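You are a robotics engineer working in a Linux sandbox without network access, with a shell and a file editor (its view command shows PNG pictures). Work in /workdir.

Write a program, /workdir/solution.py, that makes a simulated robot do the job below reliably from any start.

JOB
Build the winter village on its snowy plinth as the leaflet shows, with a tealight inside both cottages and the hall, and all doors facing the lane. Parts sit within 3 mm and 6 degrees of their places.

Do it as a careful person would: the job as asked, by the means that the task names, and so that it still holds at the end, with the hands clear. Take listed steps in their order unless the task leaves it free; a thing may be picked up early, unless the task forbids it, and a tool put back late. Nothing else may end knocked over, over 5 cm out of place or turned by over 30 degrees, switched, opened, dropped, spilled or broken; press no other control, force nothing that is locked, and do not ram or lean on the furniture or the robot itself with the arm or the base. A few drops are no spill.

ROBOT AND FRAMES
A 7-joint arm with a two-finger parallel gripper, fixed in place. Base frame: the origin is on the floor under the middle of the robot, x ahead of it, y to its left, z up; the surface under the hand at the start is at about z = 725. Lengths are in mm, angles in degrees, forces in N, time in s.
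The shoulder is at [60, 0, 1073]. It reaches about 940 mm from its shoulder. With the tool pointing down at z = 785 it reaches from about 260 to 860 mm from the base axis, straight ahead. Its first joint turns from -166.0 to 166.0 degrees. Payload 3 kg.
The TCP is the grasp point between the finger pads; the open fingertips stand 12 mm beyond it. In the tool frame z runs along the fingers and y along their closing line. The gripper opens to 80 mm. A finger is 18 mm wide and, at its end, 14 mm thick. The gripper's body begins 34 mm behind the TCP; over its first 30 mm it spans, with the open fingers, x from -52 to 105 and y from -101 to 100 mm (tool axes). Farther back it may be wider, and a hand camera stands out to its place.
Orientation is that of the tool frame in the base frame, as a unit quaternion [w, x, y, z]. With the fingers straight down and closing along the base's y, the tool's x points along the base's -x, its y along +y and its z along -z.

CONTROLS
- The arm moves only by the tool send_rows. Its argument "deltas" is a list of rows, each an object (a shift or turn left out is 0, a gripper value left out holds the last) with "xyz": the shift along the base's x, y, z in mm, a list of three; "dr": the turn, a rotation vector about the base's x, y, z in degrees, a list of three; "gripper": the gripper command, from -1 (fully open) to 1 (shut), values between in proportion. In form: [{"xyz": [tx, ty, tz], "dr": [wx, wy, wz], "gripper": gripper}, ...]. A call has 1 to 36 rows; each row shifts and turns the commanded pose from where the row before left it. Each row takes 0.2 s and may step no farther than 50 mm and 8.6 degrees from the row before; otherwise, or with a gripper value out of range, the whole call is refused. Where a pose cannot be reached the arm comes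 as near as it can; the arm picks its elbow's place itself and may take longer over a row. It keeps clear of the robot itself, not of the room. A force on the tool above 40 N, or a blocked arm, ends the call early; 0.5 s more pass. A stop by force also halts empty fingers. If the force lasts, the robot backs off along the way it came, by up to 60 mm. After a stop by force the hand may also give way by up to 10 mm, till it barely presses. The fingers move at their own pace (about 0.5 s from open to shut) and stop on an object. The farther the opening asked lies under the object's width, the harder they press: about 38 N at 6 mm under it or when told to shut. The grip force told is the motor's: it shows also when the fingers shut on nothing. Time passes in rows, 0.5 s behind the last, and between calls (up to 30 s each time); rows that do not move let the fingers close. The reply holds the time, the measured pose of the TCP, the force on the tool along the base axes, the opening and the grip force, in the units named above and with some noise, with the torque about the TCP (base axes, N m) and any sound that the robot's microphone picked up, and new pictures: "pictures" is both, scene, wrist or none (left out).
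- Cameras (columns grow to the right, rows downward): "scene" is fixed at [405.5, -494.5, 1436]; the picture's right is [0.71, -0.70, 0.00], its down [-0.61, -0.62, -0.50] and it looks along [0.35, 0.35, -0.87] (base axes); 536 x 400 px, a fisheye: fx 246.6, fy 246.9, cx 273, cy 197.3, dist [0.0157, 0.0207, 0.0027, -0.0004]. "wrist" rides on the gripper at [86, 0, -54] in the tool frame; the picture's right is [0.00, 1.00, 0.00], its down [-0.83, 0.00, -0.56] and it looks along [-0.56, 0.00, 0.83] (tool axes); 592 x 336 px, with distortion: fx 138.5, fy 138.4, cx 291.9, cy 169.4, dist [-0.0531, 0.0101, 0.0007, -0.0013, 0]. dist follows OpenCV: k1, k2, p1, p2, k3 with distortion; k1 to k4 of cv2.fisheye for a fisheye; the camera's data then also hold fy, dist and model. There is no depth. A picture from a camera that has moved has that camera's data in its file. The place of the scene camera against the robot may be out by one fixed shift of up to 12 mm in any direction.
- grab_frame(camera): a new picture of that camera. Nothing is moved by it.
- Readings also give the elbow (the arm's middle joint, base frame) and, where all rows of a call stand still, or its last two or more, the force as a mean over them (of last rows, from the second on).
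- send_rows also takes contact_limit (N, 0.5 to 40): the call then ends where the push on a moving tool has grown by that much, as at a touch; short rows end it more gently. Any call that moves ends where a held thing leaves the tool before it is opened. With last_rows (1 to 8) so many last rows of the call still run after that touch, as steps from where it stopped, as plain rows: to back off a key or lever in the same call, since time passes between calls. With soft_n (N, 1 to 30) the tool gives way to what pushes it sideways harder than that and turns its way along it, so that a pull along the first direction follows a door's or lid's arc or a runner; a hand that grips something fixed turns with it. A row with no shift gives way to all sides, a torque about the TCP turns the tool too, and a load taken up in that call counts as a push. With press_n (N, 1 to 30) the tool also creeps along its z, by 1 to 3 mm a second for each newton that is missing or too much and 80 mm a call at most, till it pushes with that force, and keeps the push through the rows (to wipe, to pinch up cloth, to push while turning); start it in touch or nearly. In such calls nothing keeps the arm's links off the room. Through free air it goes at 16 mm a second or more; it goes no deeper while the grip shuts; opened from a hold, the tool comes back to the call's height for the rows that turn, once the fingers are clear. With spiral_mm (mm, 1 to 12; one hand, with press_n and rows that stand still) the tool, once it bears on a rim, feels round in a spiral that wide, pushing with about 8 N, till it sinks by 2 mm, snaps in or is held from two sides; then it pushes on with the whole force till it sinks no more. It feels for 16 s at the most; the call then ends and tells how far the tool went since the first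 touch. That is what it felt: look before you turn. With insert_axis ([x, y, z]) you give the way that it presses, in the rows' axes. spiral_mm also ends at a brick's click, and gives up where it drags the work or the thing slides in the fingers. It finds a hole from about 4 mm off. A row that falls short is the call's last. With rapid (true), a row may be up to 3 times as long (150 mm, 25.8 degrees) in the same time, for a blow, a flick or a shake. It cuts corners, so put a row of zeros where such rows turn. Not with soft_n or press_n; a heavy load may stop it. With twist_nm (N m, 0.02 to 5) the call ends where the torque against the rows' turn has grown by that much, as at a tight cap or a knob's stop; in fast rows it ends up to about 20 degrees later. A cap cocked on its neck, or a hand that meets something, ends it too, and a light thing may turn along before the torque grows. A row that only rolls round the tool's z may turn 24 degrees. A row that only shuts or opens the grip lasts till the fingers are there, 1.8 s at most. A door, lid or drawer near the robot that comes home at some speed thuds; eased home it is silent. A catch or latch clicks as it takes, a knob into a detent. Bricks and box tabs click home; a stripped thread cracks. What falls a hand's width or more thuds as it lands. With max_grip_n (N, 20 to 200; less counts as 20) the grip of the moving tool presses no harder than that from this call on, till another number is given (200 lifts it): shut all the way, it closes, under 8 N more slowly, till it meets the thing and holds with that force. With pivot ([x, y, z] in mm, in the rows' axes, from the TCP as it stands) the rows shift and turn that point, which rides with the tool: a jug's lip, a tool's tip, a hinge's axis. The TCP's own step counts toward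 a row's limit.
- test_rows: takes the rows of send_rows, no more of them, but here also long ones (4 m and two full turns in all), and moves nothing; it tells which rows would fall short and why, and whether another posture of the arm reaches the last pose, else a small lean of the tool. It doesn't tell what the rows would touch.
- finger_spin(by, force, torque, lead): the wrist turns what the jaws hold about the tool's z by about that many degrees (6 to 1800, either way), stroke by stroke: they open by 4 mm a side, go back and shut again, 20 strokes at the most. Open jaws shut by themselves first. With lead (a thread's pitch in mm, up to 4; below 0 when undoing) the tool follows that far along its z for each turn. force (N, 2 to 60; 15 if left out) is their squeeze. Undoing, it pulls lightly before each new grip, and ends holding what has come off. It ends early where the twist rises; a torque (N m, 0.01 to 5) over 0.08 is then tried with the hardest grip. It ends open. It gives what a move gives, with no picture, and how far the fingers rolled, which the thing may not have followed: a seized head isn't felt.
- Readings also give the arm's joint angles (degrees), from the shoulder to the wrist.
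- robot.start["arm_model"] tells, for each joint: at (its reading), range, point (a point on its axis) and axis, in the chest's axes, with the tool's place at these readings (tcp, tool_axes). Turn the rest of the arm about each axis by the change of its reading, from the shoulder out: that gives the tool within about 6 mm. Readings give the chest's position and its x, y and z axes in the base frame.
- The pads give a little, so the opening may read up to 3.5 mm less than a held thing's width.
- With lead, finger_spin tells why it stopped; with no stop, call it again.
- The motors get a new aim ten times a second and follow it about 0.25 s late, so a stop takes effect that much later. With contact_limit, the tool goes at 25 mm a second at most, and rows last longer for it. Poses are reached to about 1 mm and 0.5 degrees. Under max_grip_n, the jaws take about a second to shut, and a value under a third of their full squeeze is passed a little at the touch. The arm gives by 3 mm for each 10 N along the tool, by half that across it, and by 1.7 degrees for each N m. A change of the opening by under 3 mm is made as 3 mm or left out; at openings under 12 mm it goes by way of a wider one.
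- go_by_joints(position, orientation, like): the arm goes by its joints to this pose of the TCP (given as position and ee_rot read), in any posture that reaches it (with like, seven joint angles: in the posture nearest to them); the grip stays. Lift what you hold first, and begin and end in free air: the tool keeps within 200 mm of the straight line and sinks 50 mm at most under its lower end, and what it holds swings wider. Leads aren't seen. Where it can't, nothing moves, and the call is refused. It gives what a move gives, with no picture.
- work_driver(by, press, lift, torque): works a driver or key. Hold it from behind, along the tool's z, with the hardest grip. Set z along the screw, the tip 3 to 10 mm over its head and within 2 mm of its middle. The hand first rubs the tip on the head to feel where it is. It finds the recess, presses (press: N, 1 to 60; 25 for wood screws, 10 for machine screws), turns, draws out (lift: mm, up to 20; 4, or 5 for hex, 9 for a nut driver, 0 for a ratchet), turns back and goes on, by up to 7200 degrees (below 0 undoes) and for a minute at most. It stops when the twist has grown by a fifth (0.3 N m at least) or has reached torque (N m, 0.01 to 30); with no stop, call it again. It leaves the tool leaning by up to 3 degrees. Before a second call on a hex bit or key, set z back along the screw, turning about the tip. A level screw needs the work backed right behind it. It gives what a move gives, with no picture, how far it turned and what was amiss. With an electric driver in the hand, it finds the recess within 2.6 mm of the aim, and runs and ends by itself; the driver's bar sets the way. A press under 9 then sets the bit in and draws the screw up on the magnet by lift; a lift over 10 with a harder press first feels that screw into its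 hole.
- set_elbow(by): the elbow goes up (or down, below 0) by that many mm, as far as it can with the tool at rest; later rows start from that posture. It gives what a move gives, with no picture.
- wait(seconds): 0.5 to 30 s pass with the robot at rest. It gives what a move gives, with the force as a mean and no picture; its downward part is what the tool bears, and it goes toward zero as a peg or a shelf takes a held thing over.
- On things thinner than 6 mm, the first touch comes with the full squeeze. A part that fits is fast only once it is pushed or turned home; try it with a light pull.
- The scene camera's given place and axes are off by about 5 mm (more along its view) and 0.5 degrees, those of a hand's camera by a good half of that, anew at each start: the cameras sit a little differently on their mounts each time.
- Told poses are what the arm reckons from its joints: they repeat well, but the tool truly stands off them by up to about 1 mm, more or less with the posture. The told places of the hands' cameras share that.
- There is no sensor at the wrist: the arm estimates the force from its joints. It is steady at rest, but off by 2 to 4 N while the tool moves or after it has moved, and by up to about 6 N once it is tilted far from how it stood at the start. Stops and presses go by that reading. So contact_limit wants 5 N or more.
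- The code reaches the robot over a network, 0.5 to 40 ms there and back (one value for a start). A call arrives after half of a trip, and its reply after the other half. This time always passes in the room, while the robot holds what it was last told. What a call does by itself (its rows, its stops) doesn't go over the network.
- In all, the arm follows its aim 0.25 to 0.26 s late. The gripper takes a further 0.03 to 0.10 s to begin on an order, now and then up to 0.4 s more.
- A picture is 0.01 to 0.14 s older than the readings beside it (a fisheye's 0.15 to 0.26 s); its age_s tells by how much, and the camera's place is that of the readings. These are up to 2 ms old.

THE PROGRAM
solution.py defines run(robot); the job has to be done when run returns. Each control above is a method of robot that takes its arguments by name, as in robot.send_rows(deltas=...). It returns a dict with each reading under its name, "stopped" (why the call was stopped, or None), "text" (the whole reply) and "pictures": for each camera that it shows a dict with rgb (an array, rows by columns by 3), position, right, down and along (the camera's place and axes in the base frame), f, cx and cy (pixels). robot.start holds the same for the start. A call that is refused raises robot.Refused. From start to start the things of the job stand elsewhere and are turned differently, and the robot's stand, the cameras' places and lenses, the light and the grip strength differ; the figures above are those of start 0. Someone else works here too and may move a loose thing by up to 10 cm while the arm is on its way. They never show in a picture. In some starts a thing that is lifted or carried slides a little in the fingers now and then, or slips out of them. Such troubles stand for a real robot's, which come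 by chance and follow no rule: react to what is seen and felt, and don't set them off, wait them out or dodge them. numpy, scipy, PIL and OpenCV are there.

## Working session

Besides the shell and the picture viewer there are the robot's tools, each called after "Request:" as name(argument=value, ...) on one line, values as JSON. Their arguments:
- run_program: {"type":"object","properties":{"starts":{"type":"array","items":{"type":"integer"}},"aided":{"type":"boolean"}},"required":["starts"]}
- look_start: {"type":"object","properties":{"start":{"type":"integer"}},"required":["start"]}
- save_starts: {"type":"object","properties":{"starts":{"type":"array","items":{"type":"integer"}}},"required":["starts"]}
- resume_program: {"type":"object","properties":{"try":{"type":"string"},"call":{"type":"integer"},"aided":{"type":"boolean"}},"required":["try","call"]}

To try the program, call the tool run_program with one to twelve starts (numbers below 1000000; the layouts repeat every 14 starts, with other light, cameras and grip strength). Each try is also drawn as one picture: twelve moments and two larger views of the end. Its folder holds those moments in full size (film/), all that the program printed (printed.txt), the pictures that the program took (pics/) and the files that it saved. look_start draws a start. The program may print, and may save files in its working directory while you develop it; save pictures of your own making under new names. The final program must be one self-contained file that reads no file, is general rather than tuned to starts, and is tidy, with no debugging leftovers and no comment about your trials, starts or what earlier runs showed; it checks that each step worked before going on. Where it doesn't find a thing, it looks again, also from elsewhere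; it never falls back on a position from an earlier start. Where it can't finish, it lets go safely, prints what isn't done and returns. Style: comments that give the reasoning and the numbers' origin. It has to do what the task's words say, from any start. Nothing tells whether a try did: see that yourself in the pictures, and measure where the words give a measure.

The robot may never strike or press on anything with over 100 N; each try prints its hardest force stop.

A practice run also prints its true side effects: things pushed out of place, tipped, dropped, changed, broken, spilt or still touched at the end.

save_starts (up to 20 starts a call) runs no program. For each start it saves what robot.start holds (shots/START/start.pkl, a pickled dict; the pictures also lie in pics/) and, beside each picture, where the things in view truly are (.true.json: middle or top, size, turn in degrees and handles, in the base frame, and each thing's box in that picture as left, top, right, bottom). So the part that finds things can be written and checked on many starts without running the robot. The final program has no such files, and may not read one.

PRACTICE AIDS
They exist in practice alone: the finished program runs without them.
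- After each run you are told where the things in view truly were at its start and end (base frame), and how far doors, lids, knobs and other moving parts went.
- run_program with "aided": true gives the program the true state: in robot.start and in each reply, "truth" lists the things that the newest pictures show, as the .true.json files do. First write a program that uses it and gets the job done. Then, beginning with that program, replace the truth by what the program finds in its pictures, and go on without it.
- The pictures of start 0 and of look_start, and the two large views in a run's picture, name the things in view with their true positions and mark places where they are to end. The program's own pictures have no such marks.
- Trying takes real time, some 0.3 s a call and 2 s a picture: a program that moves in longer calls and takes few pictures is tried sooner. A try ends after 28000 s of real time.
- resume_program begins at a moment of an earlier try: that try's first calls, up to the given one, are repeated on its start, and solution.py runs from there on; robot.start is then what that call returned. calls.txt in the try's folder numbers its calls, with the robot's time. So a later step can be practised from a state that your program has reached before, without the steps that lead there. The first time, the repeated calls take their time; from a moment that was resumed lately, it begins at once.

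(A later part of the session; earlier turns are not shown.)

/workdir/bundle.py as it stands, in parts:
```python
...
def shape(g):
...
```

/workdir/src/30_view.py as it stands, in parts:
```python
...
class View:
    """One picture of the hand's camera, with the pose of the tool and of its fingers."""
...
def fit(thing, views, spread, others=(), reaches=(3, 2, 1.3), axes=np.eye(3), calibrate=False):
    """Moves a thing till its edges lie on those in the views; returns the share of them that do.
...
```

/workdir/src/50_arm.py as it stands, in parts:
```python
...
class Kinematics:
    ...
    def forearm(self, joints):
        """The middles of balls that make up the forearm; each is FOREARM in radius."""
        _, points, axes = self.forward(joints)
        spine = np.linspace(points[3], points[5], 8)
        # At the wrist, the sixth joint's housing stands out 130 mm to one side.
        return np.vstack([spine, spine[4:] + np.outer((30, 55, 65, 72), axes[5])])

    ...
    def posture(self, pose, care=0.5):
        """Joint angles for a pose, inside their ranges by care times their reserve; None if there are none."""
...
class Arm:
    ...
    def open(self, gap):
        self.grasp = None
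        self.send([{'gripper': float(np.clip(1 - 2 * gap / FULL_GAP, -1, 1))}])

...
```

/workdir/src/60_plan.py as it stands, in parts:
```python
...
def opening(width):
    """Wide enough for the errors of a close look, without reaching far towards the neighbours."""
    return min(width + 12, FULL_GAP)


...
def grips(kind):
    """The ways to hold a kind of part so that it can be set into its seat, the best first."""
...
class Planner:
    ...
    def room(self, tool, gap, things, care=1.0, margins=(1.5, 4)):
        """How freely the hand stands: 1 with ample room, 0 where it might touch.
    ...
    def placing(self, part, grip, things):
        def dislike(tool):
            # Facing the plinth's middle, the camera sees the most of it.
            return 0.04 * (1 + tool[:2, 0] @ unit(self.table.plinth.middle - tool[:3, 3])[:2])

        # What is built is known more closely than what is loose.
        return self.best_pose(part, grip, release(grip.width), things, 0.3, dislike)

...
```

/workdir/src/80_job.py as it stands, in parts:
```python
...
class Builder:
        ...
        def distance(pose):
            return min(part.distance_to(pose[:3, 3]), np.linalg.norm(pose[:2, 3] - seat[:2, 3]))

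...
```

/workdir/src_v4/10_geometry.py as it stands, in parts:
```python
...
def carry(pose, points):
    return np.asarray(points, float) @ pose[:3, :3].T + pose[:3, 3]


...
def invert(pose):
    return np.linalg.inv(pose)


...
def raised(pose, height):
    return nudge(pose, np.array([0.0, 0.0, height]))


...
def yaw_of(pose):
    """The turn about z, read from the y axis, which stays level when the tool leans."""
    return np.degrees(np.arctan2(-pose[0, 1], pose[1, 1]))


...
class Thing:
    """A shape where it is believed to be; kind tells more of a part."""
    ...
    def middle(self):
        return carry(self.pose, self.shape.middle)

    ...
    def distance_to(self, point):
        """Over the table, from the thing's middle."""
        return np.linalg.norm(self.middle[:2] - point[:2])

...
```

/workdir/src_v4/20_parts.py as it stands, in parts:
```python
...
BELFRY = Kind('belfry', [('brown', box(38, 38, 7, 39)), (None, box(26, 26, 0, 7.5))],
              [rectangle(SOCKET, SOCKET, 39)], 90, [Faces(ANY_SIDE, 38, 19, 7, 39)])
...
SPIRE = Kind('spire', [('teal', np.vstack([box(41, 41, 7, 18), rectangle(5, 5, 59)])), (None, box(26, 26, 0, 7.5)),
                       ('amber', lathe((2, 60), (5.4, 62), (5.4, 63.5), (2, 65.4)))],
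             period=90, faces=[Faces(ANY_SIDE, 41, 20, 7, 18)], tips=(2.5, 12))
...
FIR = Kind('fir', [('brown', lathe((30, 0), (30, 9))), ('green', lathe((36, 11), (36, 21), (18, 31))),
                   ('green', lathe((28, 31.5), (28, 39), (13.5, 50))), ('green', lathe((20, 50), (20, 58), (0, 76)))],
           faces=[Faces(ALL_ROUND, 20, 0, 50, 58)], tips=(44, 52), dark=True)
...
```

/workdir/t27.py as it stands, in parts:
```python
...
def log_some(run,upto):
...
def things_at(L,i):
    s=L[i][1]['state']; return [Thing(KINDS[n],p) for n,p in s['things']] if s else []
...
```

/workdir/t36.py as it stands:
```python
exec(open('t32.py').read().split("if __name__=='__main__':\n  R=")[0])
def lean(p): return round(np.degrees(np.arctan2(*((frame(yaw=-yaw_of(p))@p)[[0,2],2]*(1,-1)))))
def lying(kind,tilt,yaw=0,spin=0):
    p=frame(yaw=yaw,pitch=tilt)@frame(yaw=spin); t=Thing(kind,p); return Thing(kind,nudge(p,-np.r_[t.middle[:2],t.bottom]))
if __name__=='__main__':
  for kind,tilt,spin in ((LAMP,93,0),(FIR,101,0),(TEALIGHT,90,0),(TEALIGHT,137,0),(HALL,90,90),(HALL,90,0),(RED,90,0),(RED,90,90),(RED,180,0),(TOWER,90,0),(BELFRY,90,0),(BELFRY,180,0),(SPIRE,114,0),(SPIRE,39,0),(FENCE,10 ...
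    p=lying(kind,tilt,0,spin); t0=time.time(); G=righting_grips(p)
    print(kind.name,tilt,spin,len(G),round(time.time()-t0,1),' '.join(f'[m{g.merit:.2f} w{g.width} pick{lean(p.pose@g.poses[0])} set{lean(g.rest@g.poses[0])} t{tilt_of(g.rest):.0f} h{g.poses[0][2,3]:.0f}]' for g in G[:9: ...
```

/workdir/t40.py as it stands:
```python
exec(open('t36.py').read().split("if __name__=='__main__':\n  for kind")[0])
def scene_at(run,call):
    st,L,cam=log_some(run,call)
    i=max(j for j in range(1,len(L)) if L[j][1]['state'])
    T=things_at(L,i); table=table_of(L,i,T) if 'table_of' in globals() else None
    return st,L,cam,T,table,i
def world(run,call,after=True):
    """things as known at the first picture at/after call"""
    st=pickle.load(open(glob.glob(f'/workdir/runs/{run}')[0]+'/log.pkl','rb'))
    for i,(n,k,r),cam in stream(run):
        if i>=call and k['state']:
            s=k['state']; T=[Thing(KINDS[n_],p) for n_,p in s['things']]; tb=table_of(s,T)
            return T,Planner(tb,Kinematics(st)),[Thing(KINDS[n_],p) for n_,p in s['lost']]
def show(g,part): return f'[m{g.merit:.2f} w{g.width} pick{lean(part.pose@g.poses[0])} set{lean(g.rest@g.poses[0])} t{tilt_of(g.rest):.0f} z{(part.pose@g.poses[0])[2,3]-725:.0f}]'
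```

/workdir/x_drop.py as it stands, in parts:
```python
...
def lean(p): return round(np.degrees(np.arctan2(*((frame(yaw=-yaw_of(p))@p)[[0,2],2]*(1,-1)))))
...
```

```bash
cd /workdir; python ev.py 031 | cut -c1-2500; grep " pick \| placed " runs/031_start52/debug.txt | cut -c1-110 | head -70
```

```text
== 031_start52 24 | last: RuntimeError: call cap
slid tealight@109 3.5 e1 t0/0; slid tealight@112 3.5 e1 t0/0; lost red cottage@125 e90 t0/0; !parts have been moved@125; seek red cottage@143 m1.14 e1 t180/0; spiral@340; aside@386 t0; aside@404 t0; aside@421 t0; aside@441 t0; aside@458 t0; aside@478 t0; aside@495 t0; aside@514 t0; aside@578 t0; aside@597 t0; aside@615 t0; aside@682 t0; aside@699 t0; aside@719 t0; aside@784 t0; aside@801 t0; aside@819 t0; aside@885 t0; aside@902 t0; aside@969 t0; aside@1014 t0; aside@1052 t0; aside@1090 t0;     if s.n>CAP: raise RuntimeError('call cap'); RuntimeError: call cap
== 031_start55 19 | last:  INSPECTED call 612 t 959.2 18
aside@308 t0; aside@401 t0; aside@423 t0
== 031_start56 18 | last:  INSPECTED call 537 t 830.5 18
aside@358 t0
== 031_start57 20 | last:  INSPECTED call 705 t 1093.8 18
!it has turned in the fingers@277; aside@284 t0; seek tower@303 m1.24 e1 t180/0; spiral@328; !it has turned in the fingers@331; aside@338 t0; seek tower@357 m1.28 e1 t180/0; aside@420 t0; aside@438 t0; aside@461 t0
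== 031_start58 18 | last:  INSPECTED call 644 t 1059.0 18
!it slipped in the fingers@85; aside@93 t0; seek tealight@109 m1.13 e1 t1/0; !it has turned in the fingers@219; aside@225 t0; seek hall@238 m1.33 e1 t180/0; lost long roof@275 e45 t0/0; !parts have been moved@275; seek long roof@289 m1.3 e1 t0/0; spiral@418
== 031_start59 18 | last:  INSPECTED call 566 t 902.7 18
aside@317 t0
== 031_start60 18 | last:  INSPECTED call 521 t 785.5 18
slid lamp@385 3. e1 t0/0; slid lamp@388 3. e1 t0/0
== 031_start61 18 | last:  INSPECTED call 602 t 969.9 18
!it is not between the fingers@56; lost tealight@58 e60 t0/0; seek tealight@76 m1.03 e1 t1/0; !it is not between the fingers@497; lost fir@499 e4 t0/0; seek fir@519 m1.12 e3 t0/0; !it is not between the fingers@527; lost fir@529 e4 t0/0; seek fir@549 m1.17 e3 t0/0
 pick tealight call 55 t 98.5 merit 0.33 lean 0 h 19 gap 36.4 of 38 err [ 0.   0.4 -0.5] yaw 0.0 tilt 0/0
 placed red cottage's tealight call 67 t 116.4 off [-0.1  0.5  0. ] err [ 0.2  0.1 -0.3] yaw 0.0 tilt 0/0
 pick tealight call 80 t 134.6 merit 0.36 lean 0 h 19 gap 36.6 of 38 err [-0.2 -0.2 -0.3] yaw 0.0 tilt 0/0
 placed hall's tealight call 94 t 154.9 off [ 0.2  0.6 -0. ] err [ 0.3  0.  -0.3] yaw 0.0 tilt 0/0
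 pick tealight call 105 t 171.2 merit 0.34 lean 0 h 19 gap 36.4 of 38 err [ 0.8 -0.1  0.1] yaw 0.0 tilt 0/0
 placed blue cottage's tealight call 118 t 194.2 off [0.1 0.6 0. ] err [ 0.5  0.3 -0.3] yaw 0.0 tilt 0/0
 pick red cottage call 154 t 259.7 merit 0.94 lean 0 h 46 gap 57.6 of 58 err [-0.   0.2 -0.7] yaw 0.2 tilt 0/0
 placed red cottage call 166 t 280.8 off [-0.2 -0.4 -0. ] err [ 0.   0.2 -0.3] yaw 0.1 tilt 0/0
 pick hall call 190 t 321.1 merit 0.51 lean 0 h 46 gap 3.6 of 4 err [ 0.5  1.  -0.6] yaw 0.0 tilt 0/0
 placed hall call 202 t 340.2 off [ 0.  -0.1 -0. ] err [ 0.2  0.3 -0.3] yaw -0.2 tilt 0/0
 pick blue cottage call 223 t 374.2 merit 0.68 lean 0 h 58 gap 57.2 of 58 err [-0.2 -0.  -0.5] yaw 0.4 tilt 0/
 placed blue cottage call 235 t 395.4 off [ 0.3  0.4 -0. ] err [-0.3  0.1 -0.3] yaw 0.1 tilt 0/0
 pick short roof call 249 t 416.0 merit 0.83 lean 0 h 48 gap 15.6 of 16 err [-0.2 -0.2 -0.8] yaw -0.0 tilt 0/0
 placed red cottage's roof call 261 t 434.5 off [0.3 0.5 0. ] err [ 0.3 -0.3  0.2] yaw 0.3 tilt 0/0
 pick long roof call 274 t 451.5 merit 0.85 lean 0 h 50 gap 15.6 of 16 err [ 0.  -0.6 -0.7] yaw -0.1 tilt 0/0
 placed hall's roof call 286 t 470.4 off [-0.1  0.7  0. ] err [0.1 0.  0.2] yaw -0.1 tilt 0/0
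 pick short roof call 299 t 487.3 merit 0.83 lean 0 h 48 gap 15.6 of 16 err [-0.2  0.5 -0.6] yaw -0.5 tilt 0/1
 placed blue cottage's roof call 311 t 504.3 off [0.7 0.3 0. ] err [0.4 0.4 0.2] yaw -0.1 tilt 0/0
 pick tower call 325 t 525.2 merit 0.88 lean 0 h 76 gap 41.6 of 42 err [-1.  -1.5 -1. ] yaw -0.2 tilt 0/0
 placed tower call 343 t 557.2 off [ 0.5  0.1 -0. ] err [ 0.1  0.2 -0.3] yaw 0.2 tilt 0/0
 pick belfry call 356 t 577.1 merit 0.83 lean 12 h 23 gap 37.6 of 38 err [-0.1 -0.3 -0.8] yaw 0.2 tilt 0/0
 placed belfry call 369 t 598.7 off [-0.3 -0.4 -0. ] err [-0.2 -0.1  0.2] yaw 0.2 tilt 0/0
 pick short roof call 379 t 613.3 merit 0.88 lean 0 h 48 gap 15.6 of 16 err [ 0.2 -0.1  0.4] yaw 0.4 tilt 0/0
 pick lamp call 396 t 640.6 merit 0.39 lean 0 h 65 gap 15.2 of 17 no truth
 pick short roof call 414 t 668.9 merit 0.87 lean 0 h 48 gap 15.6 of 16 err [-0.3  0.2 -1. ] yaw 0.3 tilt 0/0
 pick short roof call 434 t 699.6 merit 0.86 lean 0 h 48 gap 15.6 of 16 err [-0.3 -0.6  0.3] yaw 0.2 tilt 0/0
 pick short roof call 451 t 722.4 merit 0.77 lean 0 h 48 gap 15.6 of 16 err [ 0.5 -0.7 -1. ] yaw 0.2 tilt 0/0
 pick short roof call 471 t 753.4 merit 0.76 lean 0 h 52 gap 15.6 of 16 err [ 0.2  0.4 -1. ] yaw 0.4 tilt 0/0
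 pick red cottage call 488 t 782.2 merit 0.62 lean 0 h 46 gap 75.6 of 76 err [ 1.1 -0.7 -0.5] yaw 0.2 tilt 0/0
 pick spire call 507 t 816.9 merit -0.15 lean -45 h 17 gap 40.4 of 41 err [-0.7 -0.3  1. ] yaw -0.4 tilt 0/0
 pick red cottage call 529 t 850.1 merit 0.49 lean -12 h 46 gap 75.6 of 76 err [ 0.2 -0.2 -0.9] yaw -0.3 tilt 
 placed red cottage call 540 t 865.7 off [ 0.4  0.  -0. ] err [ 0.6 -0.4 -0.3] yaw -0.5 tilt 0/0
 pick short roof call 550 t 878.9 merit 0.81 lean 0 h 48 gap 15.6 of 16 err [-0.1  0.2  0.4] yaw 0.1 tilt 0/0
 placed red cottage's roof call 561 t 893.9 off [-0.9 -0.1  0. ] err [-0.3 -0.5  0.2] yaw -0.0 tilt 0/0
 pick short roof call 571 t 908.2 merit 0.88 lean 0 h 48 gap 15.6 of 16 err [-0.8  0.5 -0.6] yaw 0.2 tilt 1/0
 pick red cottage call 590 t 941.2 merit 0.61 lean 0 h 46 gap 75.6 of 76 err [ 0.7 -0.4 -0.5] yaw 0.5 tilt 0/0
 pick spire call 608 t 973.9 merit 0.12 lean -35 h 17 gap 40.4 of 41 err [-0.1 -0.4  1.1] yaw -0.3 tilt 0/0
 pick red cottage call 631 t 1006.1 merit 0.50 lean 0 h 50 gap 75.6 of 76 err [-0.2 -0.  -0.6] yaw 0.2 tilt 0/
 placed red cottage call 644 t 1023.9 off [ 0.   0.2 -0. ] err [ 0.3  0.8 -0.3] yaw 0.2 tilt 0/0
 pick short roof call 654 t 1037.4 merit 0.82 lean 0 h 48 gap 15.6 of 16 err [ 0.6 -0.3  0.3] yaw -0.2 tilt 0/
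 placed red cottage's roof call 665 t 1051.8 off [-0.1 -0.6 -0. ] err [-0.8 -0.8  0.2] yaw -0.2 tilt 0/0
 pick short roof call 675 t 1065.6 merit 0.88 lean 0 h 48 gap 15.6 of 16 err [-0.7 -0.5 -0.6] yaw 0.1 tilt 0/0
 pick red cottage call 692 t 1094.8 merit 0.58 lean 0 h 46 gap 75.6 of 76 err [ 0.8 -0.8 -0.6] yaw 0.4 tilt 0/
 pick spire call 712 t 1129.5 merit -0.04 lean -35 h 17 gap 40.4 of 41 err [0.1 0.  1.8] yaw -0.4 tilt 0/0
 pick red cottage call 734 t 1161.2 merit 0.37 lean -24 h 49 gap 75.6 of 76 err [-0.5 -1.  -0.7] yaw -0.2 tilt
 placed red cottage call 745 t 1176.7 off [0.  0.2 0. ] err [ 0.3 -0.2 -0.3] yaw -0.1 tilt 0/0
 pick short roof call 756 t 1191.7 merit 0.82 lean 0 h 48 gap 15.6 of 16 err [-0.  -0.1 -0.7] yaw 0.2 tilt 0/0
 placed red cottage's roof call 767 t 1206.3 off [-0.2 -0.4 -0. ] err [-0.9 -0.6  0.2] yaw -0.4 tilt 0/0
 pick short roof call 777 t 1219.6 merit 0.88 lean 0 h 48 gap 15.6 of 16 err [ 0.4 -0.2  0.5] yaw -0.6 tilt 0/
 pick red cottage call 794 t 1250.3 merit 0.54 lean 0 h 50 gap 75.6 of 76 err [ 0.1 -0.3 -0.6] yaw -0.3 tilt 0
 pick spire call 812 t 1284.0 merit -0.09 lean -35 h 17 gap 40.2 of 41 err [-0.5 -0.4  1.9] yaw -0.3 tilt 0/0
 pick red cottage call 834 t 1316.2 merit 0.40 lean 0 h 46 gap 75.6 of 76 err [ 0.2  0.5 -0.6] yaw 0.6 tilt 0/
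 placed red cottage call 847 t 1334.2 off [-0.2  0.8 -0. ] err [-0.   0.4 -0.3] yaw -0.1 tilt 0/0
 pick short roof call 857 t 1346.9 merit 0.82 lean 0 h 48 gap 15.6 of 16 err [-0.4 -0.1 -1.1] yaw -0.4 tilt 0/
 placed red cottage's roof call 868 t 1361.4 off [-0.  -0.7 -0. ] err [-0.1 -0.3  0.2] yaw -0.4 tilt 0/0
 pick short roof call 878 t 1376.2 merit 0.88 lean 0 h 48 gap 15.6 of 16 err [-0.4  0.2 -0.6] yaw -0.6 tilt 0/
 pick red cottage call 895 t 1405.2 merit 0.53 lean 0 h 46 gap 75.6 of 76 err [ 0.8 -0.7 -0.3] yaw -0.2 tilt 0
 pick red cottage call 918 t 1439.1 merit 0.47 lean 0 h 54 gap 75.6 of 76 err [ 0.4 -0.1 -0.6] yaw 0.0 tilt 0/
 placed red cottage call 931 t 1457.1 off [-0.5  0.8 -0. ] err [-0.3  0.4 -0.3] yaw 0.0 tilt 0/0
 pick short roof call 941 t 1469.9 merit 0.82 lean 0 h 48 gap 15.6 of 16 err [-0.2  0.2 -0.8] yaw -0.3 tilt 0/
 placed red cottage's roof call 952 t 1484.5 off [ 0.5 -0.8 -0. ] err [-0.8 -0.5  0.2] yaw -0.2 tilt 0/0
 pick short roof call 962 t 1498.3 merit 0.88 lean 0 h 48 gap 15.6 of 16 err [ 0.3 -0.  -0.7] yaw -0.7 tilt 0/
 pick short roof call 983 t 1530.4 merit 0.76 lean 0 h 48 gap 15.6 of 16 err [-0.4 -0.5  0.1] yaw -0.1 tilt 0/
 placed red cottage's roof call 997 t 1553.5 off [-0.5  0.   0. ] err [-0.8 -0.6  0.2] yaw -0.1 tilt 0/0
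 pick short roof call 1007 t 1567.2 merit 0.88 lean 0 h 48 gap 15.6 of 16 err [ 0.1 -0.2 -0.7] yaw -0.3 tilt 0
 pick short roof call 1024 t 1590.9 merit 0.73 lean 0 h 48 gap 15.6 of 16 err [-0.1  0.3  0.2] yaw 0.2 tilt 0/
 placed red cottage's roof call 1035 t 1605.9 off [-0.2 -1.1 -0. ] err [-0.5 -0.7  0.2] yaw -0.3 tilt 0/0
 pick short roof call 1045 t 1619.2 merit 0.88 lean 0 h 48 gap 15.6 of 16 err [ 0.3 -0.1 -0.6] yaw -0.2 tilt 0
 pick short roof call 1062 t 1643.2 merit 0.67 lean 0 h 48 gap 15.6 of 16 err [-0.3  0.5  0. ] yaw 0.1 tilt 0/
 placed red cottage's roof call 1073 t 1658.2 off [-0.  -0.6 -0. ] err [-0.4 -0.2  0.2] yaw 0.0 tilt 0/0
```

View /workdir/runs/031_start52/film.png

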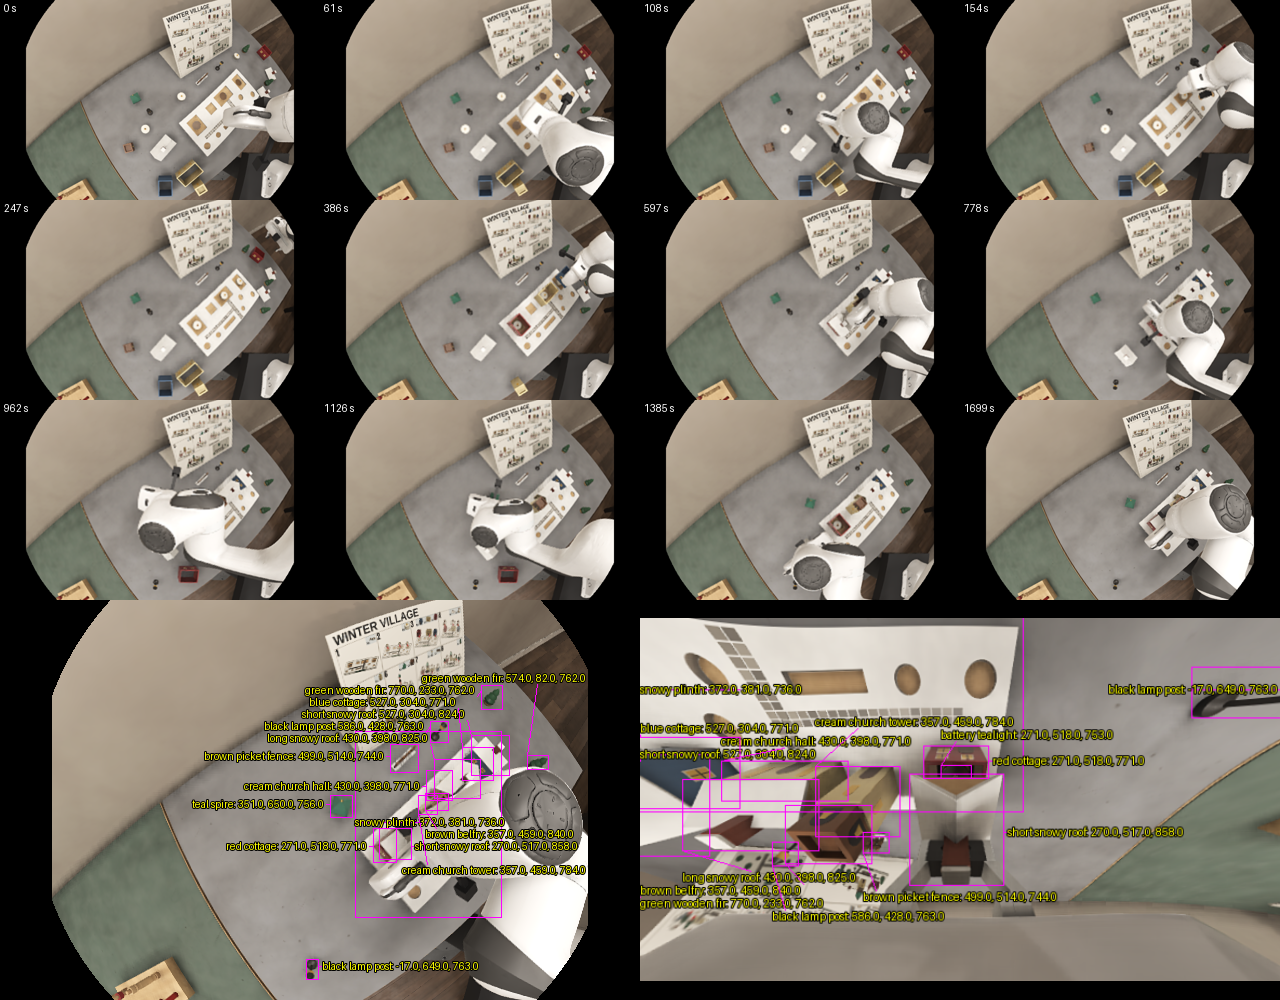

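```bash
cd /workdir && ls -d runs/*start24 runs/*start38 runs/*start10 runs/*start52 2>/dev/null; for d in runs/*start24 runs/*start38 runs/*start52; do echo $d; grep "spire" $d/debug.txt | grep -v SOUGHT | cut -c1-120 | head -6; done; grep ASIDE runs/031_start52/debug.txt | head -14; cat src/50_arm.py | sed -n 1,100p
```

```text
runs/012_start24
runs/024_start38
runs/030_start52
runs/031_start52
runs/012_start24
runs/024_start38
 pick spire call 561 t 924.8 merit 0.09 lean -45 h 17 gap 40.2 of 41 err [ 0.3 -0.5  1.5] yaw -0.6 tilt 0/0
DROP spire 8 call 561
  LOST spire [412.5 695.5 777.9] call 562 t 929.6 err [ 26.5 -10.5  17.9] yaw 40.6 tilt 1/30
  FOUND spire [368.2 711.  757.9] call 582 t 959.3 err [ 0.2 -0.   1.9] yaw 0.1 tilt 0/0
 pick spire call 594 t 995.1 merit -0.23 lean -35 h 17 gap 40.2 of 41 err [-0.1 -0.4  1.8] yaw 0.0 tilt 0/0
 placed spire call 605 t 1009.3 off [-0.1  0.5 -0. ] err [0.1 0.5 1.9] yaw 0.2 tilt 0/0
runs/030_start52
 pick spire call 921 t 1412.0 merit 0.15 lean -45 h 17 gap 40.4 of 41 err [-0.5 -0.4  1.3] yaw -0.3 tilt 0/1
DROP spire 5 call 921
  LOST spire [333.7 731.3 772.9] call 922 t 1415.5 err [-57.3   3.3  16.9] yaw -26.9 tilt 0/0
  FOUND spire [391.  728.  757.6] call 942 t 1444.8 err [-0.  -0.   1.6] yaw -0.2 tilt 0/0
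  LOST spire [390.6 727.4 757.6] call 952 t 1475.1 err [-0.4 -0.6  1.6] yaw 0.2 tilt 0/0
  FOUND spire [390.7 727.8 757.6] call 969 t 1500.2 err [-0.3 -0.2  1.6] yaw 0.6 tilt 0/0
runs/031_start52
 pick spire call 507 t 816.9 merit -0.15 lean -45 h 17 gap 40.4 of 41 err [-0.7 -0.3  1. ] yaw -0.4 tilt 0/0
  FOUND spire [379.  649.6 757.4] call 513 t 827.0 err [ 0.  -0.4  1.4] yaw 0.5 tilt 0/0
 pick spire call 608 t 973.9 merit 0.12 lean -35 h 17 gap 40.4 of 41 err [-0.1 -0.4  1.1] yaw -0.3 tilt 0/0
  FOUND spire [379.  635.5 757.4] call 614 t 983.5 err [ 0.  -1.5  1.4] yaw -0.5 tilt 0/0
 pick spire call 712 t 1129.5 merit -0.04 lean -35 h 17 gap 40.4 of 41 err [0.1 0.  1.8] yaw -0.4 tilt 0/0
  FOUND spire [350.8 649.6 757.4] call 718 t 1138.4 err [-0.2  0.6  1.4] yaw -0.5 tilt 0/0
 ASIDE call 386 t 626.3 [145.7 628.3 724.7] tilt 0
 ASIDE call 404 t 653.7 [-16.9 649.4 724.7] tilt 0
 ASIDE call 421 t 679.9 [145.7 628.3 724.7] tilt 0
 ASIDE call 441 t 710.4 [152.8 649.5 724.7] tilt 0
 ASIDE call 458 t 733.1 [145.7 628.3 724.7] tilt 0
 ASIDE call 478 t 764.6 [117.4 628.3 724.7] tilt 0
 ASIDE call 495 t 794.5 [ 46.8 529.3 724.7] tilt 0
 ASIDE call 514 t 827.7 [379.  649.6 724.7] tilt 0
 ASIDE call 578 t 920.7 [145.7 628.3 724.7] tilt 0
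 ASIDE call 597 t 953.2 [ 53.8 522.2 724.7] tilt 0
 ASIDE call 615 t 984.3 [379.  635.5 724.7] tilt 0
 ASIDE call 682 t 1078.5 [145.7 628.3 724.7] tilt 0
 ASIDE call 699 t 1107.1 [ 53.8 522.2 724.7] tilt 0
 ASIDE call 719 t 1139.2 [350.8 649.6 724.7] tilt 0


# ----------------------------------------------------------------------------------------- arm

FOREARM = 60.0          # half the thickness of the arm's links
TOUCH = 6.0             # N; the force reading wanders by up to 4 while the tool moves


class Kinematics:
    """The arm's model, to tell what it reaches and to choose postures with the elbow up."""

    def __init__(self, start):
        model = start['arm_model']
        chest, axes = np.array(start['chest position']), np.array(start['chest axes'])
        self.zero = np.array(model['at'])
        self.low, self.high = np.array(model['range']).T
        self.points = chest + np.array(model['point']) @ axes
        self.axes = np.array(model['axis']) @ axes
        self.tool = frame(chest + np.array(model['tcp']) @ axes)
        self.tool[:3, :3] = Rotation.from_matrix((np.array(model['tool_axes']) @ axes).T).as_matrix()
        self.shoulder = self.points[0]

    def forward(self, joints):
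        """The TCP's pose, and a point and the direction of each joint's axis."""
        turns = Rotation.from_rotvec(self.axes * np.radians(joints - self.zero)[:, None]).as_matrix()
        moved, points, axes = np.eye(4), [], []
        for turn, point, axis in zip(turns, self.points, self.axes):
            points.append(carry(moved, point))
            axes.append(moved[:3, :3] @ axis)
            moved[:3, 3] += moved[:3, :3] @ (point - turn @ point)
            moved[:3, :3] = moved[:3, :3] @ turn
        return moved @ self.tool, np.array(points), np.array(axes)

    def forearm(self, joints):
        """The middles of balls that make up the forearm; each is FOREARM in radius."""
        _, points, axes = self.forward(joints)
        spine = np.linspace(points[3], points[5], 8)
        # At the wrist, the sixth joint's housing stands out 130 mm to one side.
        return np.vstack([spine, spine[4:] + np.outer((30, 55, 65, 72), axes[5])])

    def azimuth(self, point):
        return np.degrees(np.arctan2(point[1] - self.shoulder[1], point[0] - self.shoulder[0]))

    def posture(self, pose, care=0.5):
        """Joint angles for a pose, inside their ranges by care times their reserve; None if there are none."""
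        azimuth, middle = self.azimuth(pose[:3, 3]), (self.low[6] + self.high[6]) / 2
        joints = np.array([azimuth, 30, 0, 115, 0, 35, middle + wrap(azimuth - yaw_of(pose) - middle)])
        step = np.ones(7)
        for _ in range(30):
            tool, points, axes = self.forward(joints)
            # 300 mm of shift weigh as much as a radian of turn.
            miss = step_between(tool, pose) * np.repeat([1 / 300, np.pi / 180], 3)
            if np.abs(miss).max() < 0.002 and abs(step[2]) < 0.5:
                # Under 40 degrees at the elbow the arm is as good as stretched.
                return joints if joints[3] > 20 + 20 * care else None
            rates = np.vstack([np.cross(axes, tool[:3, 3] - points).T / 300, axes.T])
            inverse = rates.T @ np.linalg.inv(rates @ rates.T + 1e-3 * np.eye(6))
            # The spare freedom draws the third joint towards zero, where the elbow is highest.
            pull = -0.3 * np.radians(joints) * (np.arange(7) == 2)
            step = np.degrees(inverse @ (miss - rates @ pull) + pull)
            joints = np.clip(joints + step * min(1, 25 / (np.abs(step).max() + 1e-9)),
                             self.low + care * JOINT_RESERVE, self.high - care * JOINT_RESERVE)
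        return None


class Setback(Exception):
    """An attempt went wrong; the message tells how."""


class Arm:
    """Moves, grips and takes pictures."""

    def __init__(self, robot):
        self.robot, self.reply = robot, robot.start
        self.kinematics, self.camera = Kinematics(robot.start), Camera(robot.start)
        self.aim = self.pose        # the commanded pose, from which rows count
        self.grasp = None           # the opening at which the fingers hold a part

    @property
    def pose(self):
        return told_pose(self.reply)

    @property
    def gap(self):
        return self.reply['finger_gap']

    def note(self, reply, aim):
        """Takes in the reply to a call that was to end at aim; tells whether it did."""
        self.reply = reply
        arrived = not reply['stopped'] and 'out of reach' not in reply['text']
        # Friction keeps the tool within these bounds of its aim, so rounding cannot add up.
        bounds = np.repeat([0.7, 0.4], 3) * arrived
        self.aim = nudge(self.pose, step_between(self.pose, aim).clip(-bounds, bounds))
        # Pads give by up to 3.5 mm; on a thin wall half its width has to do.
        if self.grasp and self.gap < self.grasp - min(4, self.grasp / 2):
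            self.grasp = self.gap if self.gap > 2 else None     # it may still hang on by a thinner piece
            raise Setback('it slipped in the fingers')
        return arrived

    def send(self, rows, **options):grep: runs/012_start24/debug.txt: No such file or directory
```

```bash
cd /workdir && cat > t54.py <<'E'
exec(open('t40.py').read())
for call in (370,515,720):
    T,P,_=world('031_start52',call)
    sp=[t for t in T if t.kind is SPIRE][0]; bf=[t for t in T if t.kind is BELFRY][0]
    seat=raised(bf.pose,32); O=[t for t in T if t is not sp]
    print(call,sp.middle,yaw_of(sp.pose),'r',np.linalg.norm(sp.middle[:2]-P.kinematics.shoulder[:2]))
    for g in grips(SPIRE):
        row=[]
        for pose in g.poses:
            tool=sp.pose@pose
            rm=P.room(tool,opening(g.width),O)
            way=(tool,raised(tool,65),raised(tool,130))
            ik=''.join('k' if P.kinematics.posture(w,1.0) is not None else '-' for w in way)
            j=P.kinematics.posture(tool,1.0); fa=''
            if j is not None:
                b=P.kinematics.forearm(j); d=[(round(t.shape.distance(carry(invert(t.pose),b)).min()),getattr(t.kind,'name','tbl')) for t in (*O,P.bounds[1])]; fa=min(d)
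            if j is not None: row.append(f'rm{rm:.1f} {ik} {fa}')
        pl=P.placing(Thing(SPIRE,seat),g,O)
        print(f'  m{g.merit:.2f} lean{lean(g.poses[0])} x{g.poses[0][0,3]:.0f} z{g.poses[0][2,3]:.0f} place',pl and round(pl[0],2),row)
E
time python t54.py | cut -c1-220
```

```text
370 [345.13 812.22 757.4 ] 39.536164032907 r 860.8296398879529
  m0.17 lean-45 x0 z17 place 0.05 ["rm0.0 kkk (48, 'short roof')"]
  m0.17 lean45 x0 z17 place 0.07 ["rm0.0 kkk (48, 'short roof')"]
  m0.15 lean35 x-12 z17 place 0.05 ["rm0.0 kkk (60, 'short roof')"]
  m0.15 lean-35 x12 z17 place 0.06 ["rm0.0 kkk (60, 'short roof')"]
  m0.05 lean45 x-12 z17 place 0.07 []
  m0.05 lean-45 x12 z17 place 0.06 []
  m-0.01 lean-45 x0 z21 place 0.05 ["rm0.0 kkk (48, 'short roof')"]
  m-0.01 lean45 x0 z21 place 0.07 ["rm0.0 kkk (48, 'short roof')"]
  m-0.01 lean35 x-12 z21 place 0.05 ["rm0.0 kkk (63, 'short roof')"]
  m-0.01 lean-35 x12 z21 place 0.06 ["rm0.0 kkk (63, 'short roof')"]
  m-0.11 lean45 x-12 z21 place 0.07 []
  m-0.11 lean-45 x12 z21 place 0.06 []
515 [379.04 649.61 757.4 ] -5.46383596709302 r 723.7185414874779
  m0.17 lean-45 x0 z17 place 0.05 ["rm0.9 kkk (111, 'tealight')", "rm0.0 kkk (4, 'tower')"]
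  m0.17 lean45 x0 z17 place 0.07 ["rm0.0 kkk (4, 'tower')"]
  m0.15 lean35 x-12 z17 place 0.05 ["rm0.0 kkk (33, 'belfry')", "rm0.0 kkk (103, 'belfry')"]
  m0.15 lean-35 x12 z17 place 0.06 ["rm0.0 kkk (103, 'belfry')", "rm1.0 kkk (111, 'belfry')", "rm0.0 kk- (6, 'belfry')"]
  m0.05 lean45 x-12 z17 place 0.07 []
  m0.05 lean-45 x12 z17 place 0.06 ["rm0.0 kkk (107, 'short roof')", "rm0.0 kkk (4, 'tower')"]
  m-0.01 lean-45 x0 z21 place 0.05 ["rm1.0 kkk (114, 'tealight')", "rm0.0 kkk (5, 'belfry')"]
  m-0.01 lean45 x0 z21 place 0.07 ["rm0.0 kkk (5, 'belfry')"]
  m-0.01 lean35 x-12 z21 place 0.05 ["rm0.0 kkk (33, 'belfry')", "rm0.0 kkk (107, 'belfry')"]
  m-0.01 lean-35 x12 z21 place 0.06 ["rm0.0 kkk (106, 'belfry')", "rm1.0 kkk (112, 'belfry')", "rm0.0 kk- (10, 'belfry')"]
  m-0.11 lean45 x-12 z21 place 0.07 []
  m-0.11 lean-45 x12 z21 place 0.06 ["rm1.0 kkk (107, 'short roof')", "rm0.0 kkk (3, 'tower')"]
720 [350.76 649.6  757.4 ] -5.463835967093019 r 711.6999491551786
  m0.17 lean-45 x0 z17 place 0.05 ["rm0.0 kkk (90, 'belfry')", "rm0.0 kkk (100, 'short roof')", "rm0.0 kkk (5, 'tower')"]
  m0.17 lean45 x0 z17 place 0.07 ["rm0.0 kkk (90, 'belfry')"]
  m0.15 lean35 x-12 z17 place 0.05 ["rm0.0 kkk (47, 'tower')", "rm0.0 kkk (108, 'belfry')"]
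  m0.15 lean-35 x12 z17 place 0.06 ["rm0.0 kkk (108, 'belfry')", "rm1.0 kkk (112, 'red cottage')", "rm0.0 kk- (24, 'belfry')"]
  m0.05 lean45 x-12 z17 place 0.07 ["rm0.0 kkk (87, 'belfry')"]
  m0.05 lean-45 x12 z17 place 0.06 ["rm0.0 kkk (87, 'belfry')", "rm0.0 kkk (98, 'red cottage')", "rm0.0 k-k (13, 'tower')"]
  m-0.01 lean-45 x0 z21 place 0.05 ["rm0.0 kkk (94, 'belfry')", "rm1.0 kkk (104, 'short roof')", "rm0.0 kkk (5, 'tower')"]
  m-0.01 lean45 x0 z21 place 0.07 ["rm0.0 kkk (94, 'belfry')"]
  m-0.01 lean35 x-12 z21 place 0.05 ["rm0.0 kkk (49, 'belfry')", "rm0.0 kkk (112, 'belfry')"]
  m-0.01 lean-35 x12 z21 place 0.06 ["rm0.0 kkk (112, 'belfry')", "rm1.0 kkk (115, 'red cottage')", "rm0.0 kk- (24, 'belfry')"]
  m-0.11 lean45 x-12 z21 place 0.07 ["rm0.0 kkk (91, 'belfry')"]
  m-0.11 lean-45 x12 z21 place 0.06 ["rm0.0 kkk (91, 'belfry')", "rm1.0 kkk (102, 'red cottage')", "rm0.0 k-k (13, 'tower')"]
real	0m9.189s
user	0m8.869s
sys	0m0.208s
```

```bash
cd /workdir && awk '/call 4[89][0-9]|call 5[0-7][0-9]/' runs/031_start61/debug.txt | cut -c1-170; cat t27.py | head -30; python t27.py 031_start61 492 498 w
```

```text
 placed middle fir call 489 t 769.7 off [ 0.6  0.4 -0. ] err [0.9 1.8 1.4] yaw 0.0 tilt 0/0
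SETBACK it is not between the fingers call 497 t 789.0 [920.0, 182.0, 787.5] 31.6
  LOST fir [923.4 185.  763.4] call 499 t 791.2 err [2.4 3.  1.4] yaw 0.0 tilt 0/0
  SOUGHT fir call 519 t 820.7 4 [922.4 183.2 764.5] merit 1.12 err [1.4 1.2 2.5] yaw 0.0 tilt 0/0
  FOUND fir [922.9 183.3 763.4] call 519 t 820.7 err [1.9 1.3 1.4] yaw 0.0 tilt 0/0
SETBACK it is not between the fingers call 527 t 847.8 [919.3, 182.7, 787.5] 32.3
  LOST fir [923.5 184.5 763.4] call 529 t 850.0 err [2.5 2.5 1.4] yaw 0.0 tilt 0/0
  SOUGHT fir call 549 t 879.4 4 [922. 183. 765.] merit 1.17 err [1. 1. 3.] yaw 0.0 tilt 0/0
  FOUND fir [922.7 183.  763.4] call 549 t 879.4 err [1.7 1.  1.4] yaw 0.0 tilt 0/0
 pick fir call 560 t 908.0 merit -0.39 lean 35 h 63 gap 19.7 of 20 err [0.1 2.3 1.7] yaw 0.0 tilt 0/0
 placed right fir call 572 t 923.1 off [-0.4  0.3 -0. ] err [0.8 1.6 1.4] yaw 0.0 tilt 0/0
import sys
exec(open('dev.py').read())
KINDS={s.kind.name:s.kind for s in STEPS}; KINDS.update(plinth=PLINTH,leaflet=LEAFLET)
def log_some(run,upto):
    import re,ast
    d=glob.glob(f'/workdir/runs/{run}')[0]; f=open(d+'/log.pkl','rb'); st=pickle.load(f); L=[None]
    while len(L)<=upto:
        try: L.append(pickle.load(f))
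        except Exception: break
    cam=Camera(st); m=re.search(r'mount (\[.*?\])',open(d+'/debug.txt').read())
    if m: cam.mount=nudge(cam.told_mount,np.array(ast.literal_eval(m.group(1))))
    return st,L,cam
def things_at(L,i):
    s=L[i][1]['state']; return [Thing(KINDS[n],p) for n,p in s['things']] if s else []
def pic(L,cam,i,k=1,half=None,centre=None,marks=True):
    v=View(cam,L[i][2]); s=L[i][1]['state']; T=things_at(L,i)
    if s and s['hold']: T=T+[Thing(KINDS[s['hold'][0]],v.tool@s['hold'][1])]
    c=carry(v.tool,[0,0,20]) if centre is None else centre
    im=overlay(v,[t for t in T if t.kind not in (PLINTH,LEAFLET) and marks],k,others=T,crop=half and (c,half)); cv2.putText(im,str(i),(3,14),0,.5,(0,255,255),1); return im
if __name__=='__main__':
    a,b=int(sys.argv[2]),int(sys.argv[3]); st,L,cam=log_some(sys.argv[1],b)
    P=[i for i in range(a,min(b+1,len(L))) if L[i][2]['pictures']]
    if len(sys.argv)>4 and 't' in sys.argv[4]:
        for i in range(a,min(b+1,len(L))):
            n,k,r=L[i]; print(i,n[:4],len(k.get('deltas',[])),'PIC' if r['pictures'] else '',k.get('contact_limit',''),r['t'],r['position'],round(yaw_of(told_pose(r))),r['wrist_force'],r['finger_gap'],r['finger_force'],(r['stopped'] or '')[:60])
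    if len(sys.argv)>4 and 'w' in sys.argv[4]: tile([pic(L,cam,i,1,marks='n' not in sys.argv[4]) for i in P],2)
    else: tile([pic(L,cam,i,2,75,marks=len(sys.argv)<5 or 'n' not in sys.argv[4]) for i in P],4)
```

View /workdir/v/a.png

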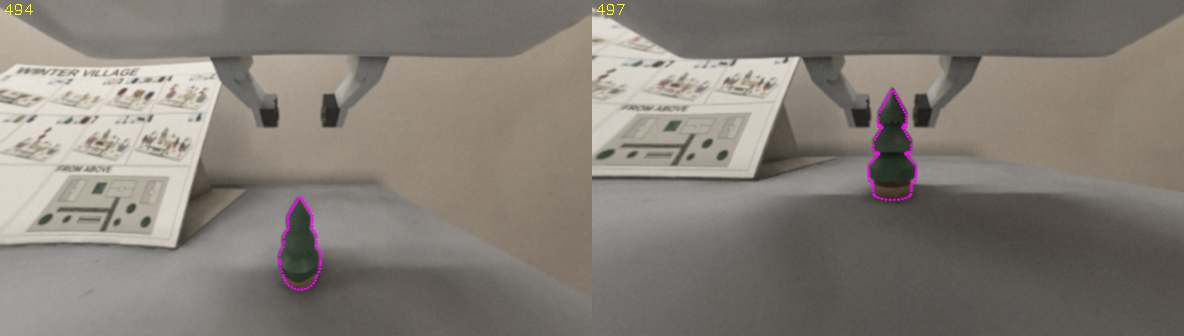

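```bash
cd /workdir && cat > t55.py <<'E'
exec(open('t40.py').read())
st,L,cam=log_some('031_start61',560)
for i in (497,527,557,558):
    if not L[i][2]['pictures']: continue
    v=View(cam,L[i][2]); T=things_at(L,i); p=min((t for t in T if t.kind is FIR),key=lambda t:t.distance_to(v.tool[:3,3])); O=[t for t in T if t is not p]
    for sp,re in (([1.5,1.5,.01,.01,.01,.01],(3,2,1.3)),([1.5,1.5,1,.01,.01,.01],(3,2,1.3)),([2,2,1.5,.01,.01,.01],(4,3,2,1.3))):
        t=Thing(FIR,p.pose); e=fit(t,[v],sp,O,re); print(i,sp[:3],round(e,2),(t.middle-p.middle).round(1),[x['centre'] for x in L[i][2].get('truth',[]) if 'fir' in x['name']][:1],t.middle.round(1))
E
python t55.py; sed -n 100,177p src/50_arm.py; cat src/65_hold.py
```

```text
497 [1.5, 1.5, 0.01] 0.22 [-0.4 -1.1  0. ] [[921.0, 182.0, 762.0]] [923.  183.9 763.4]
497 [1.5, 1.5, 1] 0.59 [-1.5 -1.7  1.4] [[921.0, 182.0, 762.0]] [921.8 183.3 764.8]
497 [2, 2, 1.5] 0.68 [-2.1 -2.2  1.4] [[921.0, 182.0, 762.0]] [921.3 182.8 764.8]
527 [1.5, 1.5, 0.01] 0.21 [-0.8 -1.   0. ] [[921.0, 182.0, 762.0]] [922.7 183.5 763.4]
527 [1.5, 1.5, 1] 0.64 [-2.1 -1.4  1.5] [[921.0, 182.0, 762.0]] [921.4 183.1 764.8]
527 [2, 2, 1.5] 0.69 [-2.5 -1.6  1.5] [[921.0, 182.0, 762.0]] [921.  182.9 764.9]
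557 [1.5, 1.5, 0.01] 0.29 [-0.7  0.2  0. ] [[921.0, 182.0, 762.0]] [923.9 185.2 763.4]
557 [1.5, 1.5, 1] 0.58 [-2.6 -1.7  1.3] [[921.0, 182.0, 762.0]] [921.9 183.3 764.6]
557 [2, 2, 1.5] 0.75 [-3.4 -2.1  1.4] [[921.0, 182.0, 762.0]] [921.1 182.9 764.8]
    def send(self, rows, **options):
        """Runs rows until one is stopped or falls short; tells whether all of them ran."""
        for first in range(0, len(rows), 36):
            batch, aim = rows[first:first + 36], self.aim
            for row in batch:
                aim = nudge(aim, np.r_[row.get('xyz', (0, 0, 0)), row.get('dr', (0, 0, 0))])
            if not self.note(self.robot.send_rows(deltas=batch, **options), aim):
                return False
        return True

    def rows_along(self, poses, pace=45.0):
        """Rows through poses, each of at most pace mm and 8.4 degrees."""
        rows, last = [], self.aim
        for pose in poses:
            step = step_between(last, pose)
            count = int(max(np.linalg.norm(step[:3]) / pace, np.linalg.norm(step[3:]) / 8.4)) + 1
            rows += [{'xyz': list(step[:3] / count), 'dr': list(step[3:] / count)}] * count
            last = pose
        return rows

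    def move(self, *poses, pace=45.0, **options):
        """Goes through poses in free air."""
        if not self.send(self.rows_along(poses, pace), **options):
            raise Setback('the hand met something' if self.reply['stopped'] else 'a pose is out of reach')

    def lower(self, pose):
        """Goes gently towards a pose till the hand, or what it holds, touches something."""
        self.send(self.rows_along([pose], pace=2.5), contact_limit=TOUCH)

    def swing(self, pose, joints):
        """Goes to a pose by the joints, in the posture nearest to those given; tells whether there is such a way."""
        try:
            reply = self.robot.go_by_joints(position=list(pose[:3, 3]), like=list(joints),
                                            orientation=list(np.roll(Rotation.from_matrix(pose[:3, :3]).as_quat(), 1)))
        except self.robot.Refused:
            return False
        if not self.note(reply, pose):
            raise Setback('the arm met something')
        return True

    def raise_elbow(self):
        """Goes back to the usual posture. The tool sways on the way, but only by some 3 mm in steps this small."""
        now, usual = np.array(self.reply['joint angles']), self.kinematics.posture(self.aim)
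        if usual is not None:
            for joints in np.linspace(now, usual, int(np.abs(usual - now).max() / 15) + 2)[1:]:
                self.swing(self.aim, joints)

    def follow(self, route):
        """Goes along a route in free air, stretch by stretch."""
        # A pose that stands twice makes a still row, in which the lagging arm turns the corner.
        route = [route[0], *route]
        for stretch in np.array_split(route, len(route) // 16 + 1):
            arrived = self.send(self.rows_along(stretch))
            if self.reply['stopped']:
                raise Setback('the hand met something')
            # Rows let the elbow drift aside till joints run out.
            if not arrived or abs(self.reply['joint angles'][2]) > 20:
                self.raise_elbow()
            if not arrived:
                raise Setback('a pose is out of reach')

    def open(self, gap):
        self.grasp = None
        self.send([{'gripper': float(np.clip(1 - 2 * gap / FULL_GAP, -1, 1))}])

    def shut(self, width):
        """Takes hold of something that is so wide."""
        # Under a limit, though it is above their squeeze, the jaws close slowly. A stop by force halts them.
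        if not self.send([{'gripper': 1.0}], max_grip_n=60) or self.reply['finger_force'] < 10:
            raise Setback('the fingers met something as they shut')
        if not max(width - 4.5, width / 2) < self.gap < width + 2:
            raise Setback(f'the fingers stop at {self.gap:.0f} mm, not at {width}')
        self.grasp = self.gap

    def look(self):
        """A picture at rest: the still row outlasts the picture's age."""
        self.send([{}], pictures='wrist')
        return View(self.camera, self.reply)


class Hold:
    """A part in the hand. The lines on it, as they looked when the fingers had shut, tell if it slides."""

    def __init__(self, part, view, width):
        self.part, self.width = part, width
        self.shape = part.shape     # all that the part may cover
        # The pads have centred the part; measuring it all the same cancels the camera's own error.
        fit(part, [view], [0.01, 0.7, 0.01, 0.01, 0.01, 0.01], reaches=(2, 1.3), axes=view.tool[:3, :3])
        self.pose = self.first = invert(view.tool) @ part.pose
        # White on snow, a tealight shows fewer.
        self.least_edges = 0.3 if part.kind is TEALIGHT else 0.45
        eye = carry(invert(part.pose), view.pose[:3, 3])
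        skin = np.vstack([solid.skin(0.8) for solid in part.shape.solids])
        # A little outside the surface, the spots take in the outline as well.
        spots = (skin[:, :3] + 0.8 * skin[:, 3:])[(unit(eye - skin[:, :3]) * skin[:, 3:]).sum(axis=1) > -0.1]
        spots = spots[~part.shape.hides(spots, eye, 0) & view.shows(carry(part.pose, spots))]
        pixels = view.project(carry(part.pose, spots))
        lines = sample(view.crests(0), pixels)
        chosen = np.unique((pixels * 1.5).round(), axis=0, return_index=True)[1]
        chosen = chosen[lines[chosen, 0] + lines[chosen, 2] > 0.6]
        chosen = chosen[::len(chosen) // 400 + 1]
        self.spots, self.lines = spots[chosen], lines[chosen] * (1, 2, 1)

    @property
    def is_known(self):
        return self.shape is self.part.shape

    def load(self, tool):
        """What has to be kept clear on the way, in the tool's frame; tool tells which way is down."""
        return Thing(self.shape, invert(tool) @ raised(tool @ self.pose, -self.part.kind.sag))

    def doubt(self):
        """From now on allows for the part's having swung between the pads, and slid down to their tips."""
        corners = carry(self.pose, self.part.shape.cloud(10))
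        lowest = corners + (0, 0, 12 - corners[:, 2].min())
        swept = [carry(frame(pitch=pitch), corners) for pitch in range(-90, 91, 30)]
        self.shape = Shape([(None, carry(invert(self.pose), np.vstack([lowest, *swept])))], spacing=10)

    def follow(self, view):
        """Notes how the part has slid and pitched between the pads."""
        if len(self.spots) < 20 or not self.is_known:
            return
        down, ahead, pitch = np.array(list(itertools.product(
            np.arange(-1, 18.1, 0.5), np.arange(-2, 2.1, 1), np.arange(-18, 18.1, 1.5)))).T
        closing = view.tool[:3, 1]
        steps = np.c_[np.outer(down, (0, 0, -1)) + np.outer(ahead, np.cross(closing, (0, 0, 1))),
                      np.outer(pitch, closing)]
        poses = np.r_[[view.tool @ self.pose], nudge(view.tool, steps) @ self.first]
        lines = sample(view.crests(0), view.project(carry_all(poses, self.spots)))
        fits = (lines * self.lines).sum(axis=2).mean(axis=1)
        # The background differs from the first picture's, so a slide has to fit clearly better.
        doubts = 0.02 + 0.004 * np.abs(down) + 0.02 * np.abs(ahead) + 0.1 * ramp(np.abs(pitch), 0, 4.5)
        best = np.argmax(fits - np.r_[0, doubts])
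        # Lines that have stayed in place mostly fit by over 0.3. Else, about half of the edges have to be found.
        trial = Thing(self.part.kind, poses[best])
        if (best or fits[best] < 0.3) and fit(trial, [view], [1] * 6, reaches=(4, 3, 2, 1.3)) < self.least_edges:
            raise Setback('it has turned in the fingers')
        self.part.pose, self.pose = poses[best], invert(view.tool) @ poses[best]
```

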